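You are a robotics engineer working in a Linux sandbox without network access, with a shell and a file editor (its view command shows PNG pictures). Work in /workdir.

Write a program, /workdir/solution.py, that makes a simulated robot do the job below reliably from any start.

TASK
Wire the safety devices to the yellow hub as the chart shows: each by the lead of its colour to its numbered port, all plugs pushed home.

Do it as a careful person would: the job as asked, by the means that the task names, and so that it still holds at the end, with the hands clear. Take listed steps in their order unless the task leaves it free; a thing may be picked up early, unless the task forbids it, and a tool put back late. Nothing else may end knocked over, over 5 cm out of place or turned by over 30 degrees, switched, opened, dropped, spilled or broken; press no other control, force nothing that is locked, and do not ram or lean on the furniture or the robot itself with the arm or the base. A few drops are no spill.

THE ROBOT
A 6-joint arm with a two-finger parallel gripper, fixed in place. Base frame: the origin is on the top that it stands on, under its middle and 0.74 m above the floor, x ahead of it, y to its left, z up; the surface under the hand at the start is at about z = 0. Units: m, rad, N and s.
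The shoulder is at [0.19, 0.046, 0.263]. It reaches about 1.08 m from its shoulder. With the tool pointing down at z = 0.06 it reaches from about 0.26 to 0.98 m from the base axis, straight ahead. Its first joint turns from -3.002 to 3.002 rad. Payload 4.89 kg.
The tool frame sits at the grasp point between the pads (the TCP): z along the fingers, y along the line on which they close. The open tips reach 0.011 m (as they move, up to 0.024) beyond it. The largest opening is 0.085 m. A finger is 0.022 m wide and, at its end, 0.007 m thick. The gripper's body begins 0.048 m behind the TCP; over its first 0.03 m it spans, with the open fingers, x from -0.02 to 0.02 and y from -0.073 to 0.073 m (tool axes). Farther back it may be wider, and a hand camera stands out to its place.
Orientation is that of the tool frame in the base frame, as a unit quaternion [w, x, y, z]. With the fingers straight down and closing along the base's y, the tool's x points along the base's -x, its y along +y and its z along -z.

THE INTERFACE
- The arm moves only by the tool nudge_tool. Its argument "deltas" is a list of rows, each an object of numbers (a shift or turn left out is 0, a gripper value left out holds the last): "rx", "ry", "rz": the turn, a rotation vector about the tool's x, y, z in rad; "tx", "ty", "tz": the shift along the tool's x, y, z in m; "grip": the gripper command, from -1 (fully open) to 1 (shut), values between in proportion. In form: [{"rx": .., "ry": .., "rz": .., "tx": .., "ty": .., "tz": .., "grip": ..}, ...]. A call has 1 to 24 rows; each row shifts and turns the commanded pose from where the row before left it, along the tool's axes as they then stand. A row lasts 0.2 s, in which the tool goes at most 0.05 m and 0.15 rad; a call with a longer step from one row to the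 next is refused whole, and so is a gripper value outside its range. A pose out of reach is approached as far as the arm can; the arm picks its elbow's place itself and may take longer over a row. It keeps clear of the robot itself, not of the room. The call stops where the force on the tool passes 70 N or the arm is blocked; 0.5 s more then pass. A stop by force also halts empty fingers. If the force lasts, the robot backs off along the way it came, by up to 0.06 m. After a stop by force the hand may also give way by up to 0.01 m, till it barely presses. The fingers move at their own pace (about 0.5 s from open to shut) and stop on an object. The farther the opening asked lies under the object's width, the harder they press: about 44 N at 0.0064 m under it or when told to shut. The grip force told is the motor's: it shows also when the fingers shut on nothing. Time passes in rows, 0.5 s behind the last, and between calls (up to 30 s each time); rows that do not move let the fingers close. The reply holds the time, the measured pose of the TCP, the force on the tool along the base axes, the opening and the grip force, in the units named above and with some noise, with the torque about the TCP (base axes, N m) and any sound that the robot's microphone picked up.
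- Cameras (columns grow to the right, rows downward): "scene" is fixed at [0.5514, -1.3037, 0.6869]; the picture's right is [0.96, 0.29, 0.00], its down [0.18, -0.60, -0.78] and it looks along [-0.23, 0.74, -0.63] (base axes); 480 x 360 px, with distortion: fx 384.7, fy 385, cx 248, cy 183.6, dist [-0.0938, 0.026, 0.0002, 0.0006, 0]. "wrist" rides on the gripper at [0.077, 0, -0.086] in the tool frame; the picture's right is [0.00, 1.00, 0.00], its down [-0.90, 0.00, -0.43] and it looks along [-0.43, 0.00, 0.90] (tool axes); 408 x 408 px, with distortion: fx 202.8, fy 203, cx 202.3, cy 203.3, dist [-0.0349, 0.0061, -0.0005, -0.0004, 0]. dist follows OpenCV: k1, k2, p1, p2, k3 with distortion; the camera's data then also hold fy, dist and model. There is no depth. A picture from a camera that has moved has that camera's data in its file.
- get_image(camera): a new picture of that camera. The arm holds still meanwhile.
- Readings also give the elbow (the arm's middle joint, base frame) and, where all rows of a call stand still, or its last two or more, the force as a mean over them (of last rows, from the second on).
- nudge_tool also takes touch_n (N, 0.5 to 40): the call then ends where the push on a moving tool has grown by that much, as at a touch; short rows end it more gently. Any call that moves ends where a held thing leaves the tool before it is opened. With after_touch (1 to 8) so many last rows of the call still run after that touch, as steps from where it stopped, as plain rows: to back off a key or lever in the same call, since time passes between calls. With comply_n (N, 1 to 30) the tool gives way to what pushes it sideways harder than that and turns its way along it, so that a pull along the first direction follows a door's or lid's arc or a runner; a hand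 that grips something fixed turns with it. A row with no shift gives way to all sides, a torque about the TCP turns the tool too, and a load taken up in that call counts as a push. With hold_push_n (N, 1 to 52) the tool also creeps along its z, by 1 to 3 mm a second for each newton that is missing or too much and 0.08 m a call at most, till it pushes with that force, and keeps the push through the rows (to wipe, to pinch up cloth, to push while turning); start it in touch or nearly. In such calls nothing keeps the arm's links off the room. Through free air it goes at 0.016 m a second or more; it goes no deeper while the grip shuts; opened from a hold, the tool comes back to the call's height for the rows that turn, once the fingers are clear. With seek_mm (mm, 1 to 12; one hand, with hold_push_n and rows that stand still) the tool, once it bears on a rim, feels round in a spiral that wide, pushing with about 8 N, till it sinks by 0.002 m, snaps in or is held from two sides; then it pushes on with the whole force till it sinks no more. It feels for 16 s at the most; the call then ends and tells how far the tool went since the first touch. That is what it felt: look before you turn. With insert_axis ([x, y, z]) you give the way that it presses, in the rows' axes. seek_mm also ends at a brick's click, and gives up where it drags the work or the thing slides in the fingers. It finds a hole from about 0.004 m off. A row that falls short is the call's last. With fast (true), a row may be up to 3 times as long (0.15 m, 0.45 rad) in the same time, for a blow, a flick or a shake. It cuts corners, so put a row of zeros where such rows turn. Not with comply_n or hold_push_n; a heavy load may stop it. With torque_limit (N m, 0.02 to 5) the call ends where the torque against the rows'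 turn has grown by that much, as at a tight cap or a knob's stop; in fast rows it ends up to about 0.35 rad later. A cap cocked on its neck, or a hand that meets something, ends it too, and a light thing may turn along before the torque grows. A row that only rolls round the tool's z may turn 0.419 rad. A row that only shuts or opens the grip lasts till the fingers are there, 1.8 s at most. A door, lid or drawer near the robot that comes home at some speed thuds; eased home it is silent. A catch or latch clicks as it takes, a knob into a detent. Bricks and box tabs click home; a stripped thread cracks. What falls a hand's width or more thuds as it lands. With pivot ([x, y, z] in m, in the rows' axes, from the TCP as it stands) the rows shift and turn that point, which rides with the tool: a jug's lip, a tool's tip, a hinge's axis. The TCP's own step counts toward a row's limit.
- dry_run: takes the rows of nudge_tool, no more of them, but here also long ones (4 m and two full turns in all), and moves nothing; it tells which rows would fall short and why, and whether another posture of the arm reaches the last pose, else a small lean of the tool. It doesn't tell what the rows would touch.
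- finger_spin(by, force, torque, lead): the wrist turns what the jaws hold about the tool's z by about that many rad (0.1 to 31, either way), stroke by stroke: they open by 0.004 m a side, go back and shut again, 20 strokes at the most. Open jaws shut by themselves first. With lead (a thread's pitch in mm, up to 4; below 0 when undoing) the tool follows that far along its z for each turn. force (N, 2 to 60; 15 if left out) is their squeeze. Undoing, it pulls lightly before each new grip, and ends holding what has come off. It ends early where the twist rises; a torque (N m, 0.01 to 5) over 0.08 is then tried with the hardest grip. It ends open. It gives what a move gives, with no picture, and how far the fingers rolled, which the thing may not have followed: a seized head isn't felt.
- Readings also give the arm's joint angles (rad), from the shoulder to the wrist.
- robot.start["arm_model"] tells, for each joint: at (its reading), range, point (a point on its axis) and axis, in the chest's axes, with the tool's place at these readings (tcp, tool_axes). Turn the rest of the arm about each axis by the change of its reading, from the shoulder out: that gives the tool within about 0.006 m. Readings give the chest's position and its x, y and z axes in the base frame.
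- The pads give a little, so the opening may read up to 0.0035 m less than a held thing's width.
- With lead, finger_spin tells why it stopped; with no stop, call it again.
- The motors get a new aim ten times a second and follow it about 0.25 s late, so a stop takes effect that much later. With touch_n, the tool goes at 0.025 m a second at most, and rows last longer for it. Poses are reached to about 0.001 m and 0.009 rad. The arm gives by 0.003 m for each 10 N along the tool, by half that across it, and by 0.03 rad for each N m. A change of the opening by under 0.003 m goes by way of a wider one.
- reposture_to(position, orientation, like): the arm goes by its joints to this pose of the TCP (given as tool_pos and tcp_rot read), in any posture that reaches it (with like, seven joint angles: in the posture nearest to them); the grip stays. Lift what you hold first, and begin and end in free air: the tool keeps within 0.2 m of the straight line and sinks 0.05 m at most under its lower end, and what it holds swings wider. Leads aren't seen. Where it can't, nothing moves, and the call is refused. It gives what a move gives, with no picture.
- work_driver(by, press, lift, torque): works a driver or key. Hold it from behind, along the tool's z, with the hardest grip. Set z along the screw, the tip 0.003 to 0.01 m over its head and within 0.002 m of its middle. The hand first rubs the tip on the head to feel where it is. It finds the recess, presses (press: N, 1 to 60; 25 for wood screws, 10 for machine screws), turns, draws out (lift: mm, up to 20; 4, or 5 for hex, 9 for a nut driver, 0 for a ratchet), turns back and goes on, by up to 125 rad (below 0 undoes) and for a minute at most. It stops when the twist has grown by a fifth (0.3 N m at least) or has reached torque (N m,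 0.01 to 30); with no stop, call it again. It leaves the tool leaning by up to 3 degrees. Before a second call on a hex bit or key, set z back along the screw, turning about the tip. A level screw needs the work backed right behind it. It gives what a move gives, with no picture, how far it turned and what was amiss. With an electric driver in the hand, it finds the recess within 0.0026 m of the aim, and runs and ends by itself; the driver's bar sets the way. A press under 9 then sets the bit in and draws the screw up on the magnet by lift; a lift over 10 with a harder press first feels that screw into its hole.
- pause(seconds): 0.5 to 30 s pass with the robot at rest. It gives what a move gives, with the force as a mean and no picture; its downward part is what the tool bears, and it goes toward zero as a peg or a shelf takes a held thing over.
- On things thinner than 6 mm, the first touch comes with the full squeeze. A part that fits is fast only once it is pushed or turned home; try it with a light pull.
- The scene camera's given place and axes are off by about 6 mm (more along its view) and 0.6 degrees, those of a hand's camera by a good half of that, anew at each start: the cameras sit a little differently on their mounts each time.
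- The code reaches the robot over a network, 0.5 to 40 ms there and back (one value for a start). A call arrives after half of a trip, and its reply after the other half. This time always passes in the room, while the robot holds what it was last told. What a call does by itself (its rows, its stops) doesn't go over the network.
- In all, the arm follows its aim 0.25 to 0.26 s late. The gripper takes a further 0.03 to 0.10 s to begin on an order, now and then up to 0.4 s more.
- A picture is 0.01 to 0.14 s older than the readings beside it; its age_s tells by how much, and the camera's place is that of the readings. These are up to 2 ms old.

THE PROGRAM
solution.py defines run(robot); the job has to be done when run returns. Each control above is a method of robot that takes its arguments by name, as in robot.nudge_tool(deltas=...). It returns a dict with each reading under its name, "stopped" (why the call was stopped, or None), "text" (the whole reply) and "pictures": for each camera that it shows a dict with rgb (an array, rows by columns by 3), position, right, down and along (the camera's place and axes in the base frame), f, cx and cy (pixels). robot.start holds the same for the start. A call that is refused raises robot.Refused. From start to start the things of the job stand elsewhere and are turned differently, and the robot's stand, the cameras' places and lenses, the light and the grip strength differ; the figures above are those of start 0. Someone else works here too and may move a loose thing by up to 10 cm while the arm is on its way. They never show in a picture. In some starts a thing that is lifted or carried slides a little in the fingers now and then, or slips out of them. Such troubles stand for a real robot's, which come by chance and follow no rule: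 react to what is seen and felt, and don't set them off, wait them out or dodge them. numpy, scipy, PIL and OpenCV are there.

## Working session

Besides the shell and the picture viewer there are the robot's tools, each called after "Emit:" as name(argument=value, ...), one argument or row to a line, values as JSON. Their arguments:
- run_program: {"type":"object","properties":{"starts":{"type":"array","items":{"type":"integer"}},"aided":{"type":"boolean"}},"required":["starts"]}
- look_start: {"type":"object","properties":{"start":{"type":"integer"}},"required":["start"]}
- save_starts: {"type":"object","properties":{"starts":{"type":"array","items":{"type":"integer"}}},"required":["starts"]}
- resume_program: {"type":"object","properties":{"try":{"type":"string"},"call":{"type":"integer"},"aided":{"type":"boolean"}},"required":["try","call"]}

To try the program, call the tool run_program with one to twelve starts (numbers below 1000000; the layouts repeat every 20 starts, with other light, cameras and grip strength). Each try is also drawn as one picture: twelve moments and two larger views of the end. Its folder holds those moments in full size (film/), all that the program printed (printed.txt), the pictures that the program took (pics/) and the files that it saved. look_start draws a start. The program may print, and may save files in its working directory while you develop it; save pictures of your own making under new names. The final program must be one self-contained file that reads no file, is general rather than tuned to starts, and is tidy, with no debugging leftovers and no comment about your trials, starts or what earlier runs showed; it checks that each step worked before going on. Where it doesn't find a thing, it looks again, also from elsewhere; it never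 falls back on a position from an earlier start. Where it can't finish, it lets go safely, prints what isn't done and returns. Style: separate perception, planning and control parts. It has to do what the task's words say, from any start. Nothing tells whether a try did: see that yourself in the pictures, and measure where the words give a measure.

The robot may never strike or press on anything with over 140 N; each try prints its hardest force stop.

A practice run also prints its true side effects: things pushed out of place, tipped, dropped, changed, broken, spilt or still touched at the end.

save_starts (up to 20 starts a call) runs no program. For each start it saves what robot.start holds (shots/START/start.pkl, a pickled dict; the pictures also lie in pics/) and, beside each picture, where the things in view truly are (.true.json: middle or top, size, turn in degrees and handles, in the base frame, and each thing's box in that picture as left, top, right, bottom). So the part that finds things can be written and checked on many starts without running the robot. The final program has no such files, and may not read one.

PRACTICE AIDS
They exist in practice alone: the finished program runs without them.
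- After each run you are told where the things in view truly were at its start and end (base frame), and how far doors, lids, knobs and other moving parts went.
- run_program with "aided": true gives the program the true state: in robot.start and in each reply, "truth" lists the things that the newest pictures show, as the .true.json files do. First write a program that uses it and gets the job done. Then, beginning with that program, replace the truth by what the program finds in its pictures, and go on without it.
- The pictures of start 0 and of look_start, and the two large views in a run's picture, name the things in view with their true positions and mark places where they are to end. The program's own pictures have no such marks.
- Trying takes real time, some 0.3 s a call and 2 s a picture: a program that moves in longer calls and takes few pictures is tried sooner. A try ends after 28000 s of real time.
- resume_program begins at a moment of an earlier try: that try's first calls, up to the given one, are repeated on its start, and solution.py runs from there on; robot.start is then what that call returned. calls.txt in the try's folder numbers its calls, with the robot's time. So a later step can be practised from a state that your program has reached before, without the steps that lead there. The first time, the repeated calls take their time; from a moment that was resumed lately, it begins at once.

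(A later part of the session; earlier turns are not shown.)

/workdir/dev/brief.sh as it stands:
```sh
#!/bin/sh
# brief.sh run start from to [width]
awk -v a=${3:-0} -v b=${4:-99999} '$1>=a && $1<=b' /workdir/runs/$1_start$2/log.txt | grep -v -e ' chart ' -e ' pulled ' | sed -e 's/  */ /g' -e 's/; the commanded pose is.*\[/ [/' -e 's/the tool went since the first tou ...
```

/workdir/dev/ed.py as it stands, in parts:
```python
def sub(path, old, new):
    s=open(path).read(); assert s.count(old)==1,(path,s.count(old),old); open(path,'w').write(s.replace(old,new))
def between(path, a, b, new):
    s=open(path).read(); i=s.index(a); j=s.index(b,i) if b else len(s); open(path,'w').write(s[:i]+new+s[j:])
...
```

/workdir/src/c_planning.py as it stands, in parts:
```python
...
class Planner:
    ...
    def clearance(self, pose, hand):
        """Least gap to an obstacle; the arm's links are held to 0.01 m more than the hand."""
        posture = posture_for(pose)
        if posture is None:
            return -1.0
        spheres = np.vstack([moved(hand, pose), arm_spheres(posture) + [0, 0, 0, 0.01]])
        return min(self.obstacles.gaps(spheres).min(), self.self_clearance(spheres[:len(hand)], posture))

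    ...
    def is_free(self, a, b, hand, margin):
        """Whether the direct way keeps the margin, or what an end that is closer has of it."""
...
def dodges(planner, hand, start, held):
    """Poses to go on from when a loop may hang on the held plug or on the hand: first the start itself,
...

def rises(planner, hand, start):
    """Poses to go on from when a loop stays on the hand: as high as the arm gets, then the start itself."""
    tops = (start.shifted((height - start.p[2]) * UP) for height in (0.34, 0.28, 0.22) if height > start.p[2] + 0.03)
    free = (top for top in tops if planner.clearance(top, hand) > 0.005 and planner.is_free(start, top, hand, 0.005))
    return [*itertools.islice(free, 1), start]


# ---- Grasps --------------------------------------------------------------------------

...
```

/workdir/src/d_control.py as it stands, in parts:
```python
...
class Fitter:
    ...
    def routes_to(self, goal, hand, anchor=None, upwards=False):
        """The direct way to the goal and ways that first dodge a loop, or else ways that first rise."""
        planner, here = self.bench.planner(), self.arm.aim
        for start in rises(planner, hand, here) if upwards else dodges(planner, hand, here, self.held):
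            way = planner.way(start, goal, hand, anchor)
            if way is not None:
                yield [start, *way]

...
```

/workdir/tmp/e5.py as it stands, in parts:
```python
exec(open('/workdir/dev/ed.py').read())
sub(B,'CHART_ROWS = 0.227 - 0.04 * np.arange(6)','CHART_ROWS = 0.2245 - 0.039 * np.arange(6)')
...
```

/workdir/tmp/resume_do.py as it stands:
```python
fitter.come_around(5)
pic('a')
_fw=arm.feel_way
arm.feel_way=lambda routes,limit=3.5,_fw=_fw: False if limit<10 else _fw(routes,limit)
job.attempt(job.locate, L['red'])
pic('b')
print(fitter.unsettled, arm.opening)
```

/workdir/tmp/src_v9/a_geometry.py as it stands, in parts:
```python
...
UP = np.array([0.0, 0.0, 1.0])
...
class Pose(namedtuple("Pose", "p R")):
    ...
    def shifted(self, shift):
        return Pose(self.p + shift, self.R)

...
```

```bash
cd /workdir; sh dev/brief.sh 043 111 0 9999 150; cat src/a_geometry.py; sed -n 1,310p src/b_perception.py
```

```text
1290.1 p0 around 5 [-0.7 0.5 0. ] [ 0.1 0.2 -0.3]
1290.1 p0 a [0.015 0.1 0.067] [ 0.2 0.1 -0.3] [0.02, 0.02, 0.02] {}
1290.1 p0 free wide
1290.1 p0 free failed
1290.1 p0 SETBACK a lead holds the hand back 
1290.1 p0 see red 
1290.1 p0 free wide
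1290.1 p0 free failed
1290.1 p0 SETBACK a lead holds the hand back 
1290.1 p0 see red 
1290.1 p0 free wide
1290.1 p0 free failed
1290.1 p0 SETBACK a lead holds the hand back 
1290.1 p0 see red 
1290.1 p0 free wide
1290.1 p0 free failed
1290.1 p0 SETBACK a lead holds the hand back 
1290.1 p0 see red 
1290.1 p0 free wide
1290.1 p0 free failed
1290.1 p0 SETBACK a lead holds the hand back 
1290.1 p0 see red 
1290.1 p0 free wide
1290.1 p0 free failed
1290.1 p0 SETBACK a lead holds the hand back 
1290.1 p0 see red 
1290.1 p0 free wide
1290.1 p0 free failed
1290.1 p0 SETBACK a lead holds the hand back 
1290.1 p0 see red 
1290.1 p0 free wide
1290.1 p0 free failed
1290.1 p0 SETBACK a lead holds the hand back 
1290.1 p0 see red 
1290.1 p0 free wide
1290.1 p0 free failed
1290.1 p0 SETBACK a lead holds the hand back 
1290.1 p0 see red 
1290.1 p0 NOTFOUND no loose plug was seen that can be gripped 0.024
1293.5 p0 b [0.072 0.099 0.087] [-0.8 -0.4 0.4] [0.03, 0.04, 0.0] {}
"""Wire the safety devices to the yellow hub as the chart shows.

A lead lies flat, so its plugs can only be picked up crosswise, and a hand holding a plug
crosswise fits in front of the hub but not over the devices. The plug meant for a device therefore
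first goes into a free hub port, where the hand takes a new grip from above and moves it on. In each
half of the row the devices are served before the ports, so that the hand need not reach in under
the loops of finished leads.

Parts: geometry, perception, planning, control, the job. Units: m, rad, N.
"""
import heapq
import itertools
import re
from collections import Counter, defaultdict, namedtuple
from contextlib import suppress
from functools import cached_property

import cv2
import numpy as np
from scipy.optimize import least_squares
from scipy.spatial.transform import Rotation

# ======================================================================================
# Geometry
# ======================================================================================

UP = np.array([0.0, 0.0, 1.0])
rad = np.radians

# Board frame: origin on the bench under the middle of the port row, x (u) towards the bench's
# front edge, y (v) along the row towards port 6.
SOCKET_Z = 0.041
SOCKETS = np.array([[0.0, -0.1 + 0.04 * i, SOCKET_Z] for i in range(6)]
                   + [[-0.112, -0.1675 + 0.067 * i, SOCKET_Z] for i in range(6)])
PORTS, DEVICE_SOCKETS = range(6), range(6, 12)
BENCH_EDGE = 0.175

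# Plug, measured back from its tip.
PIN_LENGTH = 0.012
PLUG_LENGTH = 0.055
PLUG_RADIUS = 0.007
GRIP_POINT = 0.032
CABLE_LENGTH, LEAD_REACH = 0.4, 0.36

FINGER_END = 0.0235
CAMERA_MOUNT = np.array([0.077, 0.0, -0.086])


class Pose(namedtuple("Pose", "p R")):
    """A frame: its origin and its axes (as columns) in the base frame."""

    def to_base(self, local):
        return np.asarray(local) @ self.R.T + self.p

    def to_local(self, points):
        return (np.asarray(points) - self.p) @ self.R

    def shifted(self, shift):
        return Pose(self.p + shift, self.R)

    def backed(self, distance):
        return Pose(self.p - distance * self.R[:, 2], self.R)

    @property
    def yaw(self):
        return np.arctan2(self.R[1, 0], self.R[0, 0])


def unit(v):
    v = np.asarray(v, float)
    return v / np.linalg.norm(v, axis=-1, keepdims=True)


def cross(a, b):
    return np.array([a[1] * b[2] - a[2] * b[1], a[2] * b[0] - a[0] * b[2], a[0] * b[1] - a[1] * b[0]])


def turn(vector):
    return Rotation.from_rotvec(vector).as_matrix()


def turn_between(a, b):
    """The rotation vector, in a's axes, that takes the axes a to the axes b."""
    return Rotation.from_matrix(a.T @ b).as_rotvec()


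def angle_between(a, b):
    return np.arccos(np.clip(np.dot(a, b), -1, 1))


def heading(yaw):
    return np.array([np.cos(yaw), np.sin(yaw), 0.0])


def level_frame(x, y, yaw, z=0.0):
    return Pose(np.array([x, y, z]), turn(yaw * UP))


def tool_axes(yaw, pitch):
    """The camera's side faces `yaw`; `pitch` swings the fingers from straight down that way."""
    z = heading(yaw) * np.sin(pitch) - UP * np.cos(pitch)
    x = heading(yaw) * np.cos(pitch) + UP * np.sin(pitch)
    return np.column_stack([x, cross(z, x), z])


def grid(*axes):
    """All combinations of the axes' values, one to a row."""
    return np.stack(np.meshgrid(*axes, indexing="ij"), -1).reshape(-1, len(axes))


# The arm's links, and the joint ranges that are used (the shoulder never leans far back).
SHOULDER = np.array([0.06, 0.0, 0.263])
UPPER_ARM, FOREARM, WRIST_SIDE, WRIST_LINK, WRIST_TO_TCP = 0.425, 0.392, 0.134, 0.1, 0.242
JOINT_LOW = np.array([-2.9, -0.45, 0.25, -1.05, 0.25, -2.98])
JOINT_HIGH = np.array([2.9, 1.85, 2.75, 4.65, 2.9, 2.98])

Posture = namedtuple("Posture", "joints side elbow wrist_root wrist")


def wrist_layout(p, z):
    """First joint angle, the arm plane's normal and the wrist link's direction for a tool axis."""
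    offset = p - WRIST_TO_TCP * z - SHOULDER
    radius = max(np.hypot(offset[0], offset[1]), WRIST_SIDE)
    swing = np.arctan2(offset[1], offset[0]) - np.arcsin(WRIST_SIDE / radius)
    side = heading(swing + np.pi / 2)
    return swing, side, unit(cross(z, side))


def posture_for(pose):
    """The elbow-up posture that gives this tool pose, or None where there is none in range."""
    x, y, z = pose.R.T
    wrist = pose.p - WRIST_TO_TCP * z
    if np.hypot(*(wrist - SHOULDER)[:2]) < WRIST_SIDE + 0.05:
        return None
    swing, side, link = wrist_layout(pose.p, z)
    ahead, root = heading(swing), wrist - WRIST_LINK * link
    out, high = (root - SHOULDER) @ ahead, root[2] - SHOULDER[2]
    cosine = (out ** 2 + high ** 2 - UPPER_ARM ** 2 - FOREARM ** 2) / (2 * UPPER_ARM * FOREARM)
    if abs(cosine) > 1:
        return None
    bend = np.arccos(cosine)
    lean = np.arctan2(out, high) - np.arctan2(FOREARM * np.sin(bend), UPPER_ARM + FOREARM * cosine)
    joints = np.array([swing, lean, bend, lean + bend + np.arctan2(link[2], link @ ahead),
                       angle_between(z, side), np.arctan2(link @ y, -link @ x)])
    if (joints < JOINT_LOW).any() or (joints > JOINT_HIGH).any():
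        return None
    elbow = SHOULDER + UPPER_ARM * (ahead * np.sin(lean) + UP * np.cos(lean))
    return Posture(joints, side, elbow, root, wrist)


def last_joint(pose):
    link = wrist_layout(pose.p, pose.R[:, 2])[2]
    return np.arctan2(link @ pose.R[:, 1], -link @ pose.R[:, 0])


def poses_between(a, b, step, turn_step):
    """Poses after a and up to b: the TCP goes straight and the last joint turns evenly."""
    za, zb = a.R[:, 2], b.R[:, 2]
    roll_a, roll_b = last_joint(a), last_joint(b)

    def at(t):
        p, z = a.p + t * (b.p - a.p), unit(za + t * (zb - za))
        roll = roll_a + t * (roll_b - roll_a)
        link = wrist_layout(p, z)[2]
        x = -np.cos(roll) * link - np.sin(roll) * cross(z, link)
        return Pose(p, np.column_stack([x, cross(z, x), z]))

    count = max(1, int(np.ceil(np.linalg.norm(b.p - a.p) / step)))
    while True:
        poses = [a] + [at(i / count) for i in range(1, count)] + [b]
        widest = max(np.arccos(np.clip((np.sum(s.R * t.R) - 1) / 2, -1, 1))
                     for s, t in zip(poses, poses[1:]))
        if widest <= turn_step or count > 200:
            return poses[1:]
        count = max(count + 1, int(count * min(widest / turn_step, 4)))


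# ======================================================================================
# Perception
# ======================================================================================

# Hue (degrees), its tolerance and the least saturation of each colour.
TINTS = {"red": (4, 12, 0.45), "orange": (26, 9, 0.5), "yellow": (47, 12, 0.5),
         "green": (112, 40, 0.3), "blue": (214, 24, 0.3), "purple": (290, 42, 0.22)}


def ramp(x, low, high):
    return np.clip((x - float(low)) / float(high - low), 0, 1)


def sample(image, pixels):
    """Bilinear values of an image at an array of pixels; zero outside of it."""
    flat = np.asarray(pixels, np.float32).reshape(-1, 2)
    padded = np.zeros((-(-len(flat) // 1024) * 1024, 2), np.float32)
    padded[:len(flat)] = flat
    values = cv2.remap(image, padded.reshape(-1, 1024, 2), None, cv2.INTER_LINEAR)
    return values.reshape(len(padded), -1)[:len(flat)].reshape(pixels.shape[:-1] + image.shape[2:])


class View:
    """A picture with its camera."""

    def __init__(self, picture):
        self.rgb = np.asarray(picture["rgb"], np.float32) / 255
        left, _, right = np.linalg.svd(np.column_stack(
            [picture["right"], picture["down"], picture["along"]]))
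        self.eye = Pose(np.array(picture["position"], float), left @ right)
        self.focal = np.array([picture["f"], picture.get("fy", picture["f"])])
        self.centre = np.array([picture["cx"], picture["cy"]])
        self.distortion = np.array(picture.get("dist", np.zeros(5)), float)
        self.hsv = cv2.cvtColor(self.rgb, cv2.COLOR_RGB2HSV)
        self.tints = {}

    def project(self, points, eye=None):
        local = (eye or self.eye).to_local(points)
        depth = np.maximum(local[..., 2], 1e-3)
        x, y = np.clip(local[..., 0] / depth, -1.6, 1.6), np.clip(local[..., 1] / depth, -1.6, 1.6)
        k1, k2, p1, p2, k3 = self.distortion
        r2 = x * x + y * y
        gain = 1 + r2 * (k1 + r2 * (k2 + r2 * k3))
        bent = np.stack([x * gain + 2 * p1 * x * y + p2 * (r2 + 2 * x * x),
                         y * gain + 2 * p2 * x * y + p1 * (r2 + 2 * y * y)], -1)
        return bent * self.focal + self.centre

    def at_height(self, pixel, z):
        """Where the ray through a pixel meets the height (or a column of heights) z."""
        matrix = np.array([[self.focal[0], 0, self.centre[0]], [0, self.focal[1], self.centre[1]], [0, 0, 1]])
        ray = self.eye.R @ np.r_[cv2.undistortPoints(np.array([[pixel]], float), matrix, self.distortion).ravel(), 1]
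        return self.eye.p + ray * (z - self.eye.p[2]) / min(ray[2], -1e-3)

    def is_open(self, pixels):
        """Whether pixels of a hand camera lie in the picture and clear of the hand."""
        right, down = np.moveaxis((pixels - self.centre) / self.focal, -1, 0)
        inside = ((pixels > 2) & (pixels < np.array(self.rgb.shape[1::-1]) - 3)).all(-1)
        return inside & (down < 0.07 + np.maximum(0, 0.55 * (np.abs(right) - 0.22)))

    @cached_property
    def leads(self):
        """Two layers: the colour of any coloured lead, and white."""
        return np.dstack([np.max([self.tint(colour) for colour in COLOURS[:-1]], 0), self.tint("white")])

    def tint(self, colour):
        """How much each pixel is of this colour, from 0 to 1."""
        if colour not in self.tints:
            self.tints[colour] = self.measure_tint(colour)
        return self.tints[colour]

    def measure_tint(self, colour):
        hue, saturation, value = np.moveaxis(self.hsv, -1, 0)
        if colour == "white":
            dim = np.percentile(value[:len(value) // 2], 20)
            return ramp(saturation, 0.38, 0.26) * ramp(value, min(1.25 * dim, 0.45), min(1.6 * dim, 0.6))
        middle, tolerance, least = TINTS[colour]
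        off = np.abs((hue - middle + 180) % 360 - 180)
        return (ramp(off, 1.25 * tolerance, 0.75 * tolerance)
                * ramp(saturation, least - 0.1, least + 0.1) * ramp(value, 0.05, 0.12))


def placed(frames, points):
    """Points given in a level frame, for many frames (x, y, yaw) at once."""
    c, s = np.cos(frames[:, 2:3]), np.sin(frames[:, 2:3])
    x = frames[:, 0:1] + c * points[:, 0] - s * points[:, 1]
    y = frames[:, 1:2] + s * points[:, 0] + c * points[:, 1]
    return np.stack([x, y, np.broadcast_to(points[:, 2], x.shape)], -1)


def climb(score, start, spread, rounds=8, count=200):
    """Cross-entropy search near `start` for the best of a vectorised score."""
    random = np.random.default_rng(0)
    best, best_score = np.asarray(start, float), -np.inf
    root = np.diag(spread)
    for _ in range(rounds):
        trials = best + random.standard_normal((count, len(best))) @ root.T
        trials[0] = best
        scores = score(trials)
        top = np.argsort(-scores)[:count // 8]
        offsets = trials[top] - best
        root = np.linalg.cholesky(0.75 * offsets.T @ offsets / len(top) + 0.15 * root @ root.T)
        best, best_score = trials[top[0]], scores[top[0]]
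    return best, best_score


# ---- The board -----------------------------------------------------------------------

HUB_TOP = grid([-0.008, 0.009, 0.026], np.linspace(-0.115, 0.115, 8), [SOCKET_Z])
HUB_SURROUND = np.vstack([grid([-0.06, 0.085], np.linspace(-0.11, 0.11, 5), [0.01]),
                          grid([-0.01, 0.03], [-0.175, 0.175], [0.01])])
DEVICE_MARKS = {"red": [[-0.155, -0.17, 0.062], [-0.155, -0.034, 0.055]],
                "green": [[-0.155, -0.102, 0.052]], "orange": [[-0.155, 0.17, 0.065]]}


def find_board(view):
    """Rough board frame from the yellow hub and the devices' colours, or None."""
    yellow = view.tint("yellow")
    marks = {colour: cv2.GaussianBlur(cv2.dilate(view.tint(colour), np.ones((3, 3))), (0, 0), 1.5)
             for colour in DEVICE_MARKS}

    def mean(image, frames, points):
        return sample(image, view.project(placed(frames, np.array(points)))).mean(1)

    def score(frames):
        total = mean(yellow, frames, HUB_TOP) - mean(yellow, frames, HUB_SURROUND)
        return total + sum(mean(marks[c], frames, DEVICE_MARKS[c]) for c in marks) / 3

    spots = grid(np.arange(-0.9, 1.0, 0.012), np.arange(-0.9, 0.9, 0.012), [SOCKET_Z])
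    spots = spots[np.linalg.norm(spots - SHOULDER, axis=1) < 0.95]
    spots = spots[sample(yellow, view.project(spots)) > 0.5]
    if not len(spots):
        return None
    frames = np.vstack([np.c_[spots[:, :2], np.full(len(spots), yaw)]
                        for yaw in rad(np.arange(-180, 180, 7.5))])
    scores = np.concatenate([score(part) for part in np.array_split(frames, 48)])
    best, quality = climb(score, frames[np.argmax(scores)], [0.006, 0.006, 0.04])
    return level_frame(*best) if quality > 1.15 else None


def flattened(view, frame, xs, ys, z=0.0):
    """The picture laid out on a plane of the frame: rows along xs, columns along ys."""
    points = frame.to_base(grid(xs, ys, [z])).reshape(len(xs), len(ys), 3)
    return sample(view.rgb, view.project(points))


def socket_map(view, board, us, vs):
    """How much each spot of the sockets' plane looks like a socket: an even disc in an even ring."""
    flat = flattened(view, board, us, vs, SOCKET_Z)
    radius = np.linalg.norm(grid(np.arange(-8, 9), np.arange(-8, 9)), axis=1).reshape(17, 17)
    means, spread = [], 0
    for weights in (ramp(radius, 5, 4), ramp(radius, 5, 6) * ramp(radius, 8.5, 7.5)):
        kernel = (weights / weights.sum()).astype(np.float32)
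        means.append(cv2.filter2D(flat, -1, kernel))
        spread += np.sqrt(np.abs(cv2.filter2D(flat ** 2, -1, kernel) - means[-1] ** 2).sum(2))
    contrast = np.linalg.norm(means[0] - means[1], axis=2)
    return contrast / (spread + 0.3 * contrast + 0.1)


def snap_to_sockets(view, board):
    """The board frame near a rough one that puts the twelve sockets on what looks like them."""
    us, vs = np.arange(-0.17, 0.06, 0.001), np.arange(-0.23, 0.23, 0.001)
    likeness = cv2.GaussianBlur(socket_map(view, board, us, vs) ** 2, (0, 0), 1.5)
    shifts = grid(np.arange(-0.024, 0.024, 0.002), np.arange(-0.024, 0.024, 0.002), rad(np.arange(-8, 8.1, 0.5)))
    spots = placed(shifts, SOCKETS)
    u, v, yaw = shifts[np.argmax(sample(likeness, (spots[..., 1::-1] - [vs[0], us[0]]) * 1000).sum(1))]
    return level_frame(*board.to_base([u, v, 0])[:2], board.yaw + yaw)


def sight_socket(view, board, socket, reach):
    """The pixel of a socket within `reach` of where it is expected, or None."""
    steps = np.arange(-reach - 0.009, reach + 0.0091, 0.001)
    likeness = socket_map(view, board, socket[0] + steps, socket[1] + steps)[8:-8, 8:-8]
    i, j = np.unravel_index(np.argmax(likeness), likeness.shape)
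    if likeness[i, j] < 0.6 or min(i, j) == 0 or max(i, j) == len(likeness) - 1:
        return None
    weights = np.maximum(likeness - 0.6 * likeness[i, j], 0).ravel()
    spots = grid(steps[8:-8], steps[8:-8], [0])
    weights *= np.linalg.norm(spots[:, :2] - steps[[i + 8, j + 8]], axis=1) < 0.004
    pixel = view.project(board.to_base(socket + weights @ spots / weights.sum()))
    return pixel if view.is_open(pixel) else None


def remounted(eye, mount):
    """A hand camera's given frame, corrected for how it really sits (shift and turn)."""
    return Pose(eye.to_base(mount[:3]), eye.R @ turn(mount[3:]))


def calibrate(views, board):
    """The exact board frame and the hand camera's mount, from the sockets in several views."""
    given = [view.eye for view in views]
    doubt = np.array([0.02, 0.02, 0.1, 0.001] + [0.004] * 3 + [0.007] * 3)
    start = np.array([*board.p[:2], board.yaw] + [0.0] * 7)
    fit = start
    for reach in (0.011, 0.004):
        sightings = [(k, socket, sight_socket(view, board, socket, reach))
                     for k, view in enumerate(views) for socket in SOCKETS]
        sightings = [s for s in sightings if s[2] is not None]

        def misfit(x):
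            frame, eyes = level_frame(*x[:4]), [remounted(eye, x[4:]) for eye in given]
            errors = [views[k].project(frame.to_base(socket), eyes[k]) - pixel
                      for k, socket, pixel in sightings]
            return np.r_[np.ravel(errors), 0.3 * (x - start) / doubt]

        for scale in (2.0, 0.5):
            fit = least_squares(misfit, fit, loss="cauchy", f_scale=scale, x_scale=doubt).x
        board = level_frame(*fit[:4])
        for view, eye in zip(views, given):
            view.eye = remounted(eye, fit[4:])
    agreeing = np.sum(np.linalg.norm(misfit(fit)[:-len(fit)].reshape(-1, 2), axis=1) < 1.2)
    return board, fit[4:], agreeing / (len(SOCKETS) * len(views))


# ---- The chart -----------------------------------------------------------------------

# Chart frame: origin in the middle of its lower edge, x to the reader's right, y up its face.
CHART_LEAN, CHART_WIDTH, CHART_HEIGHT = 0.566, 0.435, 0.314
CHART_ROWS = 0.2245 - 0.039 * np.arange(6)
NAME_COLUMN, PORT_COLUMN, STRIPE_DROP = -0.143, 0.154, 0.008
DEVICES = ("E-STOP", "ENABLE", "GATE", "BARRIER", "SCANNER", "LAMP")
COLOURS = ("red", "orange", "green", "blue", "purple", "white")

Lead = namedtuple("Lead", "colour device port")


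def chart_frame(x, y, yaw, lean=CHART_LEAN, z=0.0):
    face = heading(yaw) * np.cos(lean) + UP * np.sin(lean)
    right = heading(yaw + np.pi / 2)
    return Pose(np.array([x, y, z]), np.column_stack([right, cross(face, right), face]))


def find_chart(view, board):
    """The chart's frame from its column of yellow boxes and its stripes, or None."""
    def on_rows(xs, drops):
        points = grid(xs, np.add.outer(CHART_ROWS, drops).ravel(), [0])
        return chart_frame(0, 0, 0).to_base(points)

    boxes = on_rows(PORT_COLUMN + np.array([-0.02, 0.02]), [-0.01, 0, 0.01])
    stripes = on_rows([-0.072, -0.02, 0.04, 0.12], [-STRIPE_DROP])
    paper = np.vstack([on_rows([-0.065, 0.12], [0.003, 0.019]), on_rows([-0.092, -0.19, 0.19], [0]),
                       on_rows(PORT_COLUMN + np.array([-0.015, 0.015]), [0.02])])
    maps = [view.tint("yellow"), ramp(view.hsv[..., 1], 0.3, 0.55), ramp(view.hsv[..., 2], 0.1, 0.3)]

    def scorer(blur):
        yellow, vivid, lit = (cv2.GaussianBlur(m, (0, 0), blur) for m in maps)
        parts = ((yellow, boxes), (vivid * (1 - yellow), stripes), (lit * (1 - vivid), paper))
        return lambda frames: sum(sample(image, view.project(placed(frames, points))).mean(1)
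                                  for image, points in parts)

    places = grid(np.arange(-0.42, -0.17, 0.01), np.arange(-0.2, 0.2, 0.01), rad(np.arange(-36, 37, 4)))
    frames = np.c_[board.to_base(places * [1, 1, 0])[:, :2], places[:, 2] + board.yaw]
    scores = np.concatenate(list(map(scorer(2.0), np.array_split(frames, 10))))
    fits = [climb(scorer(0.8), frames[i], [0.005, 0.005, 0.03]) for i in np.argsort(-scores)[:4]]
    best, quality = max(fits, key=lambda fit: fit[1])
    return chart_frame(*best) if quality > 2.0 else None


def lettering(text, width, height):
    """A blurred picture of the text that fills the given size, with a margin."""
    image = np.zeros((120, 80 * len(text) + 60), np.uint8)
    cv2.putText(image, text, (20, 95), cv2.FONT_HERSHEY_SIMPLEX, 3, 255, 12)
    x, y, w, h = cv2.boundingRect(image)
    ink = cv2.resize(image[y:y + h, x:x + w], (width, height), interpolation=cv2.INTER_AREA)
    return cv2.GaussianBlur(np.pad(ink, 3).astype(np.float32), (0, 0), 1.3)


def best_match(fits):
    """The column that goes with each row of the fits, and by how much that beats the next best match."""
    orders = np.array(list(itertools.permutations(range(len(fits)))))
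    totals = fits[np.arange(len(fits)), orders].sum(1)
    first, second = np.argsort(-totals)[:2]
    return orders[first], totals[first] - totals[second]


def read_column(view, chart, column, half_width, texts, sizes):
    """Which text stands in which row, and how sure that is."""
    xs = column + np.arange(-half_width, half_width, 0.001)
    fits = np.zeros((len(CHART_ROWS), len(texts)))
    for i, row in enumerate(CHART_ROWS):
        cell = flattened(view, chart, xs, row - np.arange(-0.018, 0.018, 0.001))[..., 0].T
        ink = cv2.GaussianBlur(-cell, (0, 0), 0.8)
        for j, text in enumerate(texts):
            fits[i, j] = max(cv2.matchTemplate(ink, lettering(text, *size), cv2.TM_CCOEFF_NORMED).max()
                             for size in sizes(text))
    return best_match(fits)


def read_stripes(view, chart):
    """Which colour each row's stripe has, and how sure that is. The white one has none of the others."""
    drops = STRIPE_DROP + np.linspace(-0.005, 0.005, 11)
    points = grid(np.subtract.outer(CHART_ROWS, drops).ravel(), np.linspace(-0.07, 0.12, 20), [0])[:, [1, 0, 2]]
    pixels = view.project(chart.to_base(points)).reshape(len(CHART_ROWS), len(drops), -1, 2)
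    shares = [sample(view.tint(colour), pixels).mean(2).max(1) for colour in COLOURS[:-1]]
    colours, margin = best_match(np.column_stack(shares + [1 - np.max(shares, 0)]))
    return colours, 0.1 * margin


def read_chart(view, chart):
    """The leads that the chart lists, and how sure the reading is."""
    devices, device_margin = read_column(
        view, chart, NAME_COLUMN, 0.062, DEVICES,
        lambda text: [(int(len(text) * pitch), 17) for pitch in np.arange(13.5, 18.6, 0.5) if len(text) * pitch < 116])
    ports, port_margin = read_column(
        view, chart, PORT_COLUMN, 0.02, "123456", lambda text: [(w, h) for w in (14, 16) for h in (22, 24)])
    colours, colour_margin = read_stripes(view, chart)
    leads = [Lead(COLOURS[c], DEVICE_SOCKETS[d], PORTS[p]) for c, d, p in zip(colours, devices, ports)]
    return leads, min(device_margin, port_margin, colour_margin)
```

```bash
cd /workdir; cat > tmp/e1.py <<'EOF'
exec(open('/workdir/dev/ed.py').read())
between(C,'def rises(','# ---- Grasps ---','''def rises(planner, hand, start):
    """The highest pose straight above the start that the arm gets to, as a list that may be empty."""
    tops = [start.shifted((height - start.p[2]) * UP) for height in (0.34, 0.28, 0.22) if height > start.p[2] + 0.03]
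    return [top for top in tops
            if planner.clearance(top, hand) > 0.005 and planner.is_free(start, top, hand, 0.005)][:1]


''')
sub(D,'''        """The direct way to the goal and ways that first dodge a loop, or else ways that first rise."""
        planner, here = self.bench.planner(), self.arm.aim
        for start in rises(planner, hand, here) if upwards else dodges(planner, hand, here, self.held):
''','''        """The direct way to the goal and ways that first dodge a loop; with `upwards`, first one that rises."""
        planner, here = self.bench.planner(), self.arm.aim
        for start in (rises(planner, hand, here) if upwards else []) + dodges(planner, hand, here, self.held):
''')
EOF
python3 tmp/e1.py; sed -i 's/^pic(.a.)$/fitter.let_go(); pic("a")/' tmp/resume_do.py; cat tmp/resume_do.py; sh dev/build.sh dev/tail_log.py dev/tail_resume.py; sed -n 311,700p src/b_perception.py
```

```text
fitter.come_around(5)
fitter.let_go(); pic("a")
_fw=arm.feel_way
arm.feel_way=lambda routes,limit=3.5,_fw=_fw: False if limit<10 else _fw(routes,limit)
job.attempt(job.locate, L['red'])
pic('b')
print(fitter.unsettled, arm.opening)
# ---- Plugs ---------------------------------------------------------------------------


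class Plug(namedtuple("Plug", "middle axis quality")):
    """A plug: the point where it is gripped, the direction of its tip, and how well it was seen."""

    @property
    def tip(self):
        return self.middle + GRIP_POINT * self.axis

    @property
    def numbers(self):
        return np.r_[self.middle, np.arctan2(self.axis[1], self.axis[0]), -np.arcsin(self.axis[2])]


def plug_axes(numbers):
    yaw, slope = numbers[..., 3], numbers[..., 4]
    return np.stack([np.cos(yaw) * np.cos(slope), np.sin(yaw) * np.cos(slope), -np.sin(slope)], -1)


# Probes are points on and around a plug as a camera sees it. A row holds (in mm) the distance from
# the tip, the offset across, the offset towards the camera and the offset to the rim that makes the
# outline; for edges, then the direction (along, across) out of the part.


def skin(stations, radius, angles=(0,)):
    return [[s, radius * np.sin(a), radius * np.cos(a), 0, 0, 0] for s in stations for a in angles]


def sides(stations, radius, which=(-1, 1)):
    return [[s, side * radius, 0, 0, 0, side] for s in stations for side in which]


def arc(station, radius, angles, way=1, outline=0):
    return [[station, radius * np.sin(a), (1 - abs(outline)) * radius * np.cos(a),
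             outline * radius * np.cos(a), way, 0] for a in angles]


def probe_table(groups):
    """All probes of the named groups as one array, and each probe's group."""
    table = np.vstack(list(groups.values())) * [0.001, 0.001, 0.001, 0.001, 1, 1]
    return table, np.repeat(list(groups), [len(rows) for rows in groups.values()])


PROBES, PROBE_GROUPS = probe_table({
    "body": skin((25, 29, 33, 37, 41), 7, (-0.65, 0, 0.65)),
    "tail": skin((48, 52), 4) + skin((58, 62), 2.5),
    "ring": skin((15, 19), 7, (-0.6, 0, 0.6)),
    "pin": skin((3, 7), 4.2, (-0.6, 0.6)),
    "flank": [row[:5] + [0] for row in sides((27, 33, 39), 10.5) + sides((52, 57), 7.5)],
    "ring edge": sides((14.5, 19.5), 7),
    "seam": arc(22, 7, (-0.7, -0.25, 0.25, 0.7), -1),
    "pin edge": sides((2.5, 6), 4.25) + arc(0, 4.25, (-0.4, 0.4), -1, 1),
    "pin root": arc(12, 7, (-0.3, 0.3)),
    "left edge": sides((24, 28.5, 33, 37.5, 42), 7, [-1]),
    "right edge": sides((24, 28.5, 33, 37.5, 42), 7, [1]),
    "left tail": sides([50], 4.1, [-1]) + sides([53.5], 3.65, [-1]) + arc(44, 7, [-1.05], 1, -1),
    "right tail": sides([50], 4.1, [1]) + sides([53.5], 3.65, [1]) + arc(44, 7, [1.05], 1, -1),
})

# The lines of an upright plug seen from above its tail, each with its weight: the places where
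# there is no edge count against it.
FRONT = (-0.8, -0.4, 0, 0.4, 0.8)
LINES = {
    "seam": (1.5, arc(22, 7, FRONT)),
    "ring end": (1.0, arc(12, 7, FRONT)),
    "shoulder": (0.6, arc(41.5, 7, FRONT)),
    "far shoulder": (0.8, arc(42, 7, (-2.3, -1.95, 1.95, 2.3))),
    "tail": (0.5, sides((50, 53), 3.9)),
    "tail end": (0.5, arc(54, 3.6, (-2.1, -0.7, 0, 0.7, 2.1))),
    "pin": (1.2, arc(0, 4.25, (-0.5, 0, 0.5)) + sides((2.5,), 4.25)),
    "plain body": (-1.5, sum((arc(station, 7, (-0.5, 0.5)) for station in (25.5, 29, 32.5, 36)), [])),
    "plain ring": (-0.4, arc(17, 7, (-0.5, 0.5))),
}


class PlugSight:
    """Scores plug poses of one colour against one view."""

    def __init__(self, view, colour):
        self.view, self.colour = view, colour
        self.tint = view.tint(colour)
        shade = np.log(view.rgb + 0.1)
        self.layers = np.dstack([shade, self.tint])
        self.blurred = cv2.GaussianBlur(self.layers, (0, 0), 1.0)

    def pixels(self, numbers, probes, slack):
        """The probes' pixels: edges just inside, and once more just outside."""
        axis, sight = plug_axes(numbers), numbers[:, :3] - self.view.eye.p
        across = unit(np.cross(axis, sight) + 1e-9)
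        towards = np.cross(axis, across)
        facing = np.sum(unit(sight) * axis, 1, keepdims=True)
        frame = np.stack([-axis, across, towards, towards * np.sign(facing)], 1)
        points = (numbers[:, :3] + GRIP_POINT * axis)[:, None] + probes[:, :4] @ frame
        step = slack * np.linalg.norm(sight, axis=1)[:, None, None] / self.view.focal[0]
        stretch = 1 / np.sqrt(np.maximum(1 - facing ** 2, 0.15))
        outward = step * (probes[:, 4:] @ np.stack([-axis * stretch, across], 1))
        edge = probes[:, 4:].any(1)
        return self.view.project(points - outward), self.view.project((points + outward)[:, edge]), edge

    def score(self, numbers, rough=False, with_pin=True):
        inner, outer, edge = self.pixels(numbers, PROBES, 2.2 if rough else 1.1)
        layers = self.blurred if rough else self.layers
        inside, outside = sample(layers, inner), sample(layers, outer)
        tint, light = inside[..., 3], inside[..., :3].mean(2)
        change = inside[:, edge] - outside
        contrast = np.linalg.norm(change[..., :3], axis=2)
        contrast = contrast / (contrast + 0.35)
        darker = -change[..., :3].mean(2)
        darker = darker / (np.abs(darker) + 0.25)

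        def mean(values, group):
            groups = PROBE_GROUPS if values.shape[1] == len(PROBES) else PROBE_GROUPS[edge]
            return values[:, groups == group].mean(1)

        skin = light[:, PROBE_GROUPS == "body"].reshape(-1, 5, 3)
        cues = [(2.0, mean(tint, "body")), (0.6, mean(tint, "tail")),
                (0.8, ramp(np.abs(np.diff(skin, axis=1)).mean((1, 2)), 0.25, 0.02))]
        if with_pin:
            cues += [(0.8, ramp(mean(light, "ring") - mean(light, "pin"), 0, 0.6) * (1 - mean(tint, "pin"))),
                     (0.6, mean(darker, "pin edge")), (0.5, mean(darker, "pin root"))]
        cues += [(weight, mean(contrast, group)) for weight, group in (
            (0.8, "left edge"), (0.8, "right edge"), (0.45, "left tail"), (0.45, "right tail"),
            (0.4, "ring edge"), (0.7, "seam"))]
        if self.colour == "white":
            cues += [(0.8 * with_pin, ramp(mean(light, "body") - mean(light, "pin"), 0.3, 1.0)),
                     (0.5, np.abs(mean(darker, "left edge"))), (0.5, np.abs(mean(darker, "right edge"))),
                     (0.7, ramp(np.abs(mean(light, "body") - mean(light, "tail")), 0.5, 0.1))]
        else:
            cues += [(1.2, 1 - mean(tint, "flank")), (0.6, 1 - mean(tint, "ring")),
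                     (0.7, mean(change[..., 3], "seam"))]
        weights, values = map(np.array, zip(*cues))
        return np.exp(weights @ np.log(np.maximum(values, 0) + 0.06) / weights.sum())

    def line_score(self, numbers, without=()):
        """How well a plug's lines lie on the picture's edges, whatever the shade."""
        lines = {name: rows for name, (_, rows) in LINES.items() if name not in without}
        probes, groups = probe_table(lines)
        inner, outer, _ = self.pixels(numbers, probes, 1.1)
        contrast = np.linalg.norm((sample(self.layers, inner) - sample(self.layers, outer))[..., :3], axis=2)
        contrast = contrast / (contrast + 0.22)
        return sum(LINES[name][0] * contrast[:, groups == name].mean(1) for name in lines)

    def sees(self, point):
        return self.view.is_open(self.view.project(point))

    def seeds(self, width, allowed):
        """Pixels that may be a plug's body or pin, each with its distance from the tip."""
        def blob(image, size):
            return cv2.GaussianBlur(image, (0, 0), 0.3 * size) - cv2.GaussianBlur(image, (0, 0), size)

        light = self.layers[..., :3].mean(2)
        near_tint = ramp(cv2.GaussianBlur(self.tint, (0, 0), 1.5 * width), 0, 0.1)
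        maps = [(GRIP_POINT, blob(self.tint, width) * (self.tint > 0.5), 0.15),
                (0.006, blob(-light, 0.6 * width) * near_tint, 0.15)]
        if self.colour == "white":
            maps.append((GRIP_POINT, blob(light, width) * self.tint, 0.05))
        for station, image, least in maps:
            peaks = (image == cv2.dilate(image, np.ones((7, 7)))) & (image > least)
            pixels = np.argwhere(peaks)[:, ::-1].astype(float)
            pixels = pixels[self.view.is_open(pixels)] if len(pixels) else pixels
            pixels = [pixel for pixel in pixels if allowed(pixel)]
            for pixel in sorted(pixels, key=lambda p: -image[int(p[1]), int(p[0])])[:25]:
                yield pixel, station


def ground_under(board, points):
    """Height of the bench, or of the part of the board, under each point."""
    u, v, _ = np.moveaxis(board.to_local(points), -1, 0)
    plate = (u > -0.177) & (u < 0.045) & (np.abs(v) < 0.2)
    hub = (u > -0.015) & (u < 0.033) & (np.abs(v) < 0.122)
    devices = (u > -0.175) & (u < -0.083) & (np.abs(v) < 0.192)
    controls = (u > -0.175) & (u < -0.133) & (np.abs(v) < 0.192)
    return board.p[2] + np.select([controls, hub | devices, plate], [0.075, SOCKET_Z, 0.008], 0)


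def joint_score(sights, board, numbers, rough=False):
    """Mean score over the views, less a penalty for sinking into what the plug lies on."""
    axis = plug_axes(numbers)
    spine = numbers[:, None, :3] + np.array([0.03, 0.018, 0, -0.011])[:, None] * axis[:, None]
    radii = np.array([0.004, 0.007, 0.007, 0.007]) * np.cos(numbers[:, 4:5])
    sunk = np.clip(ground_under(board, spine) + radii - spine[..., 2] - 0.001, 0, 0.008).max(1)
    return np.mean([sight.score(numbers, rough) for sight in sights], 0) - 30 * sunk


def refine_plug(sights, board, numbers):
    """The best fit near a guess. A plug that may as well lie flat is taken to lie flat."""
    sights = [sight for sight in sights if sight.sees(numbers[:3])]
    if not sights:
        return Plug(numbers[:3], plug_axes(numbers), 0.0)

    def score(trials):
        return joint_score(sights, board, trials)

    steps = np.array([0.002, 0.002, 0.003, 0.1, 0.12])
    numbers, _ = climb(lambda trials: joint_score(sights, board, trials, True), numbers, steps, 4, 120)
    numbers, quality = climb(score, numbers, 0.5 * steps, 8, 120)
    lying = ground_under(board, numbers[:3]) + PLUG_RADIUS
    if abs(numbers[2] - lying) < 0.008 and abs(numbers[4]) < 0.25:
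        start = sights[-1].view.at_height(sights[-1].view.project(numbers[:3]), lying)
        flat, flat_quality = climb(score, np.r_[start, numbers[3], 0], [1e-3, 1e-3, 1e-7, 0.04, 1e-7], 6, 80)
        if flat_quality > quality - 0.012:
            numbers, quality = flat, flat_quality
    return Plug(numbers[:3], plug_axes(numbers), quality * (1 if len(sights) > 1 else 0.9))


def find_plugs(views, board, chart, colour, least=0.6):
    """The plugs of this colour that lie in view, best seen first."""
    sights = [PlugSight(view, colour) for view in views]
    shapes = grid([0.006, 0.013, 0.022, 0.032, 0.044, 0.056], rad(np.arange(0, 360, 15)), [0.0, 0.45, 0.9])
    shapes = np.vstack([shapes[shapes[:, 0] + 0.02 > 0.03 * np.sin(shapes[:, 2])],
                        grid([0.02, 0.035, 0.05, 0.065], rad(np.arange(0, 360, 45)), [1.25])])
    guesses = []
    for sight in sights[:2]:
        view = sight.view

        def on_bench(pixel):
            spot = view.at_height(pixel, board.p[2] + 0.02)
            (u, v, _), (x, _, before) = board.to_local(spot), chart.to_local(spot)
            behind_chart = abs(x) < CHART_WIDTH / 2 and before < 0
            return -0.45 < u < BENCH_EDGE + 0.03 and abs(v) < 0.63 and not behind_chart

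        width = 2 * PLUG_RADIUS * view.focal[0] / (1.1 * (view.eye.p[2] - board.p[2]))
        for pixel, station in sight.seeds(width, on_bench):
            numbers = np.c_[view.at_height(pixel, board.p[2] + shapes[:, :1]), shapes[:, 1:]]
            numbers[:, :3] -= (GRIP_POINT - station) * plug_axes(numbers)
            seeing = [other for other in sights if other is sight or other.sees(numbers[0, :3])]
            scores = joint_score(seeing, board, numbers, True)
            guesses += [(scores[i], numbers[i]) for i in np.argsort(-scores)[:2]]
    tried, plugs = [], []
    for score, numbers in sorted(guesses, key=lambda guess: -guess[0]):
        tip = numbers[:3] + GRIP_POINT * plug_axes(numbers)
        if score < 0.6 * least or len(tried) >= 8:
            break
        if all(np.linalg.norm(tip - other) > 0.008 for other in tried):
            tried.append(tip)
            plugs.append(refine_plug(sights, board, numbers))
    found = []
    for plug in sorted(plugs, key=lambda plug: -plug.quality):
        if plug.quality > least and all(np.linalg.norm(plug.middle - other.middle) > 0.012
                                        and all(np.linalg.norm(np.subtract(*view.project([other.middle, plug.middle]))) > 5 for view in views)
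                                        for other in found):
            found.append(plug)
    return found


def upright_numbers(middles):
    return np.c_[middles, np.tile([0, np.pi / 2], (len(middles), 1))]


def fit_seated(views, place, colour):
    """How well the views show a plug upright in a socket, and how far it stands above home."""
    heights = np.arange(-0.002, 0.0125, 0.0005)
    offsets = grid(heights, (-0.0007, 0, 0.0007), (-0.0007, 0, 0.0007))[:, ::-1]
    numbers = upright_numbers(place + (GRIP_POINT - PIN_LENGTH) * UP + offsets)
    sights = [PlugSight(view, colour) for view in views]
    looks = np.array([sight.score(numbers, with_pin=False).reshape(len(heights), -1).max(1) for sight in sights])
    lines = np.array([sight.line_score(numbers, ["pin"]).reshape(len(heights), -1).max(1) for sight in sights])
    clearest = looks[np.argsort(-looks.max(1))[:2]].mean(0)
    return clearest.max(), min(heights[np.argmax(clearest)], heights[np.argmax(lines.mean(0))])


def has_turned(view, tool, held, colour):
    """Whether a plug held crosswise and upright has turned between the fingers."""
    shifts = np.arange(-0.007, 0.0071, 0.001)
    trials = grid(shifts, (-0.0005, 0.0005), shifts, rad(np.arange(-45, 46, 3)))
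    axis, towards = tool.R @ held.axis, np.arctan2(tool.R[1, 2], tool.R[0, 2])
    slope = np.arctan2(-axis[2], axis @ heading(towards))
    numbers = np.c_[tool.to_base(held.middle + trials[:, :3]), np.full(len(trials), towards), slope + trials[:, 3]]
    scores = PlugSight(view, colour).line_score(numbers) - 0.1 * np.sum(trials[:, :3] ** 2, 1) / 0.004 ** 2
    return scores.max() - scores[np.abs(trials[:, 3]) < rad(10)].max() > 0.3


def lies_still(view, plug, colour):
    """Whether the plug between the open fingers has stayed in its place along its axis."""
    along, across, swing = grid(np.arange(-0.03, 0.0101, 0.001), np.arange(-0.003, 0.0031, 0.001), (-0.08, 0, 0.08)).T
    numbers = np.tile(plug.numbers, (len(along), 1))
    numbers[:, :3] += np.outer(along, plug.axis) + np.outer(across, heading(plug.numbers[3] + np.pi / 2))
    numbers[:, 3] += swing
    scores = PlugSight(view, colour).score(numbers)
    log("still", along[np.argmax(scores)], scores.max())
    return scores.max() > 0.55 and abs(along[np.argmax(scores)]) < 0.0045


def clutter(views, board, points):
    """How far each point is taken up by a lead: all views must show one there."""
    shares = [np.full(points.shape[:-1], np.nan)]
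    for view in views:
        pixels = view.project(points)
        share = sample(view.leads, pixels)
        on_bench = np.abs(board.to_local(points)[..., 1]) > 0.21
        share = np.where(on_bench, share.max(-1), share[..., 0])
        shares.append(np.where(view.is_open(pixels), share, np.nan))
    return np.nan_to_num(np.fmin.reduce(shares))
```

Emit:
resume_program(
  try="037_start111",
  call=597,
)

```text
start 111: the program ran to its end; ended at 1324 s after 16 calls; force stops 0; side effects: none; picture: runs/044_start111/film.png
truly, at the start (base frame, m): red lead middle [0.799, -0.392, 0.003]; red plug middle [0.881, -0.321, 0.007], turned 122.0 degrees; red plug middle [0.858, -0.286, 0.007], turned 122.0 degrees; green lead middle [0.443, -0.045, 0.021]; green plug middle [0.538, 0.015, 0.007], turned 137.0 degrees; green plug middle [0.507, 0.043, 0.007], turned 137.0 degrees; blue lead middle [0.727, -0.315, 0.003]; blue plug middle [0.823, -0.253, 0.007], turned 122.0 degrees; blue plug middle [0.801, -0.217, 0.007], turned 122.0 degrees; orange lead middle [0.265, 0.118, 0.003]; orange plug middle [0.333, 0.216, 0.007], turned 155.0 degrees; orange plug middle [0.295, 0.234, 0.007], turned 155.0 degrees; white lead middle [0.68, -0.43, 0.003]; white plug middle [0.784, -0.37, 0.007], turned 130.0 degrees; white plug middle [0.757, -0.338, 0.007], turned 130.0 degrees; purple lead middle [0.287, -0.034, 0.003]
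truly, at the end (base frame, m): red lead middle [0.798, -0.392, 0.003]; red plug middle [0.881, -0.321, 0.007], turned 122.0 degrees; red plug middle [0.858, -0.286, 0.007], turned 123.0 degrees; green lead middle [0.545, -0.112, 0.041]; green plug middle [0.515, -0.012, 0.008], turned -162.0 degrees; green plug middle [0.573, -0.02, 0.01], turned 156.0 degrees; blue lead middle [0.726, -0.313, 0.003]; blue plug middle [0.822, -0.252, 0.007], turned 116.0 degrees; blue plug middle [0.801, -0.217, 0.007], turned 122.0 degrees; orange lead middle [0.414, -0.147, 0.095]; orange plug middle [0.464, -0.209, 0.055], turned 135.0 degrees; orange plug middle [0.496, -0.083, 0.055], turned 179.0 degrees; white lead middle [0.487, -0.12, 0.135]; white plug middle [0.417, -0.161, 0.055], turned 90.0 degrees; white plug middle [0.581, -0.168, 0.055], turned 135.0 degrees; purple lead middle [0.338, -0.095, 0.118]
True 0.0237
```

```bash
cd /workdir; sh dev/brief.sh 044 111 0 9999 150
```

```text
1290.1 p0 around 5 [-0.7 0.5 0. ] [ 0.1 0.2 -0.3]
1291.4 p0 a [0.072 0.1 0.087] [-0.5 -0.6 0.5] [0.0, 0.01, -0.02] {}
1291.4 p0 free wide
1292.7 p0 free failed
1322.5 p2 see red | 98 -338 6 y-13 s-0 q0.90 | 107 -297 7 y-13 s-0 q0.89 
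1322.5 p2 b [ 0.094 -0.366 0.217] [ 0.6 0.3 -0.6] [-0.02, -0.01, 0.0] {}
```

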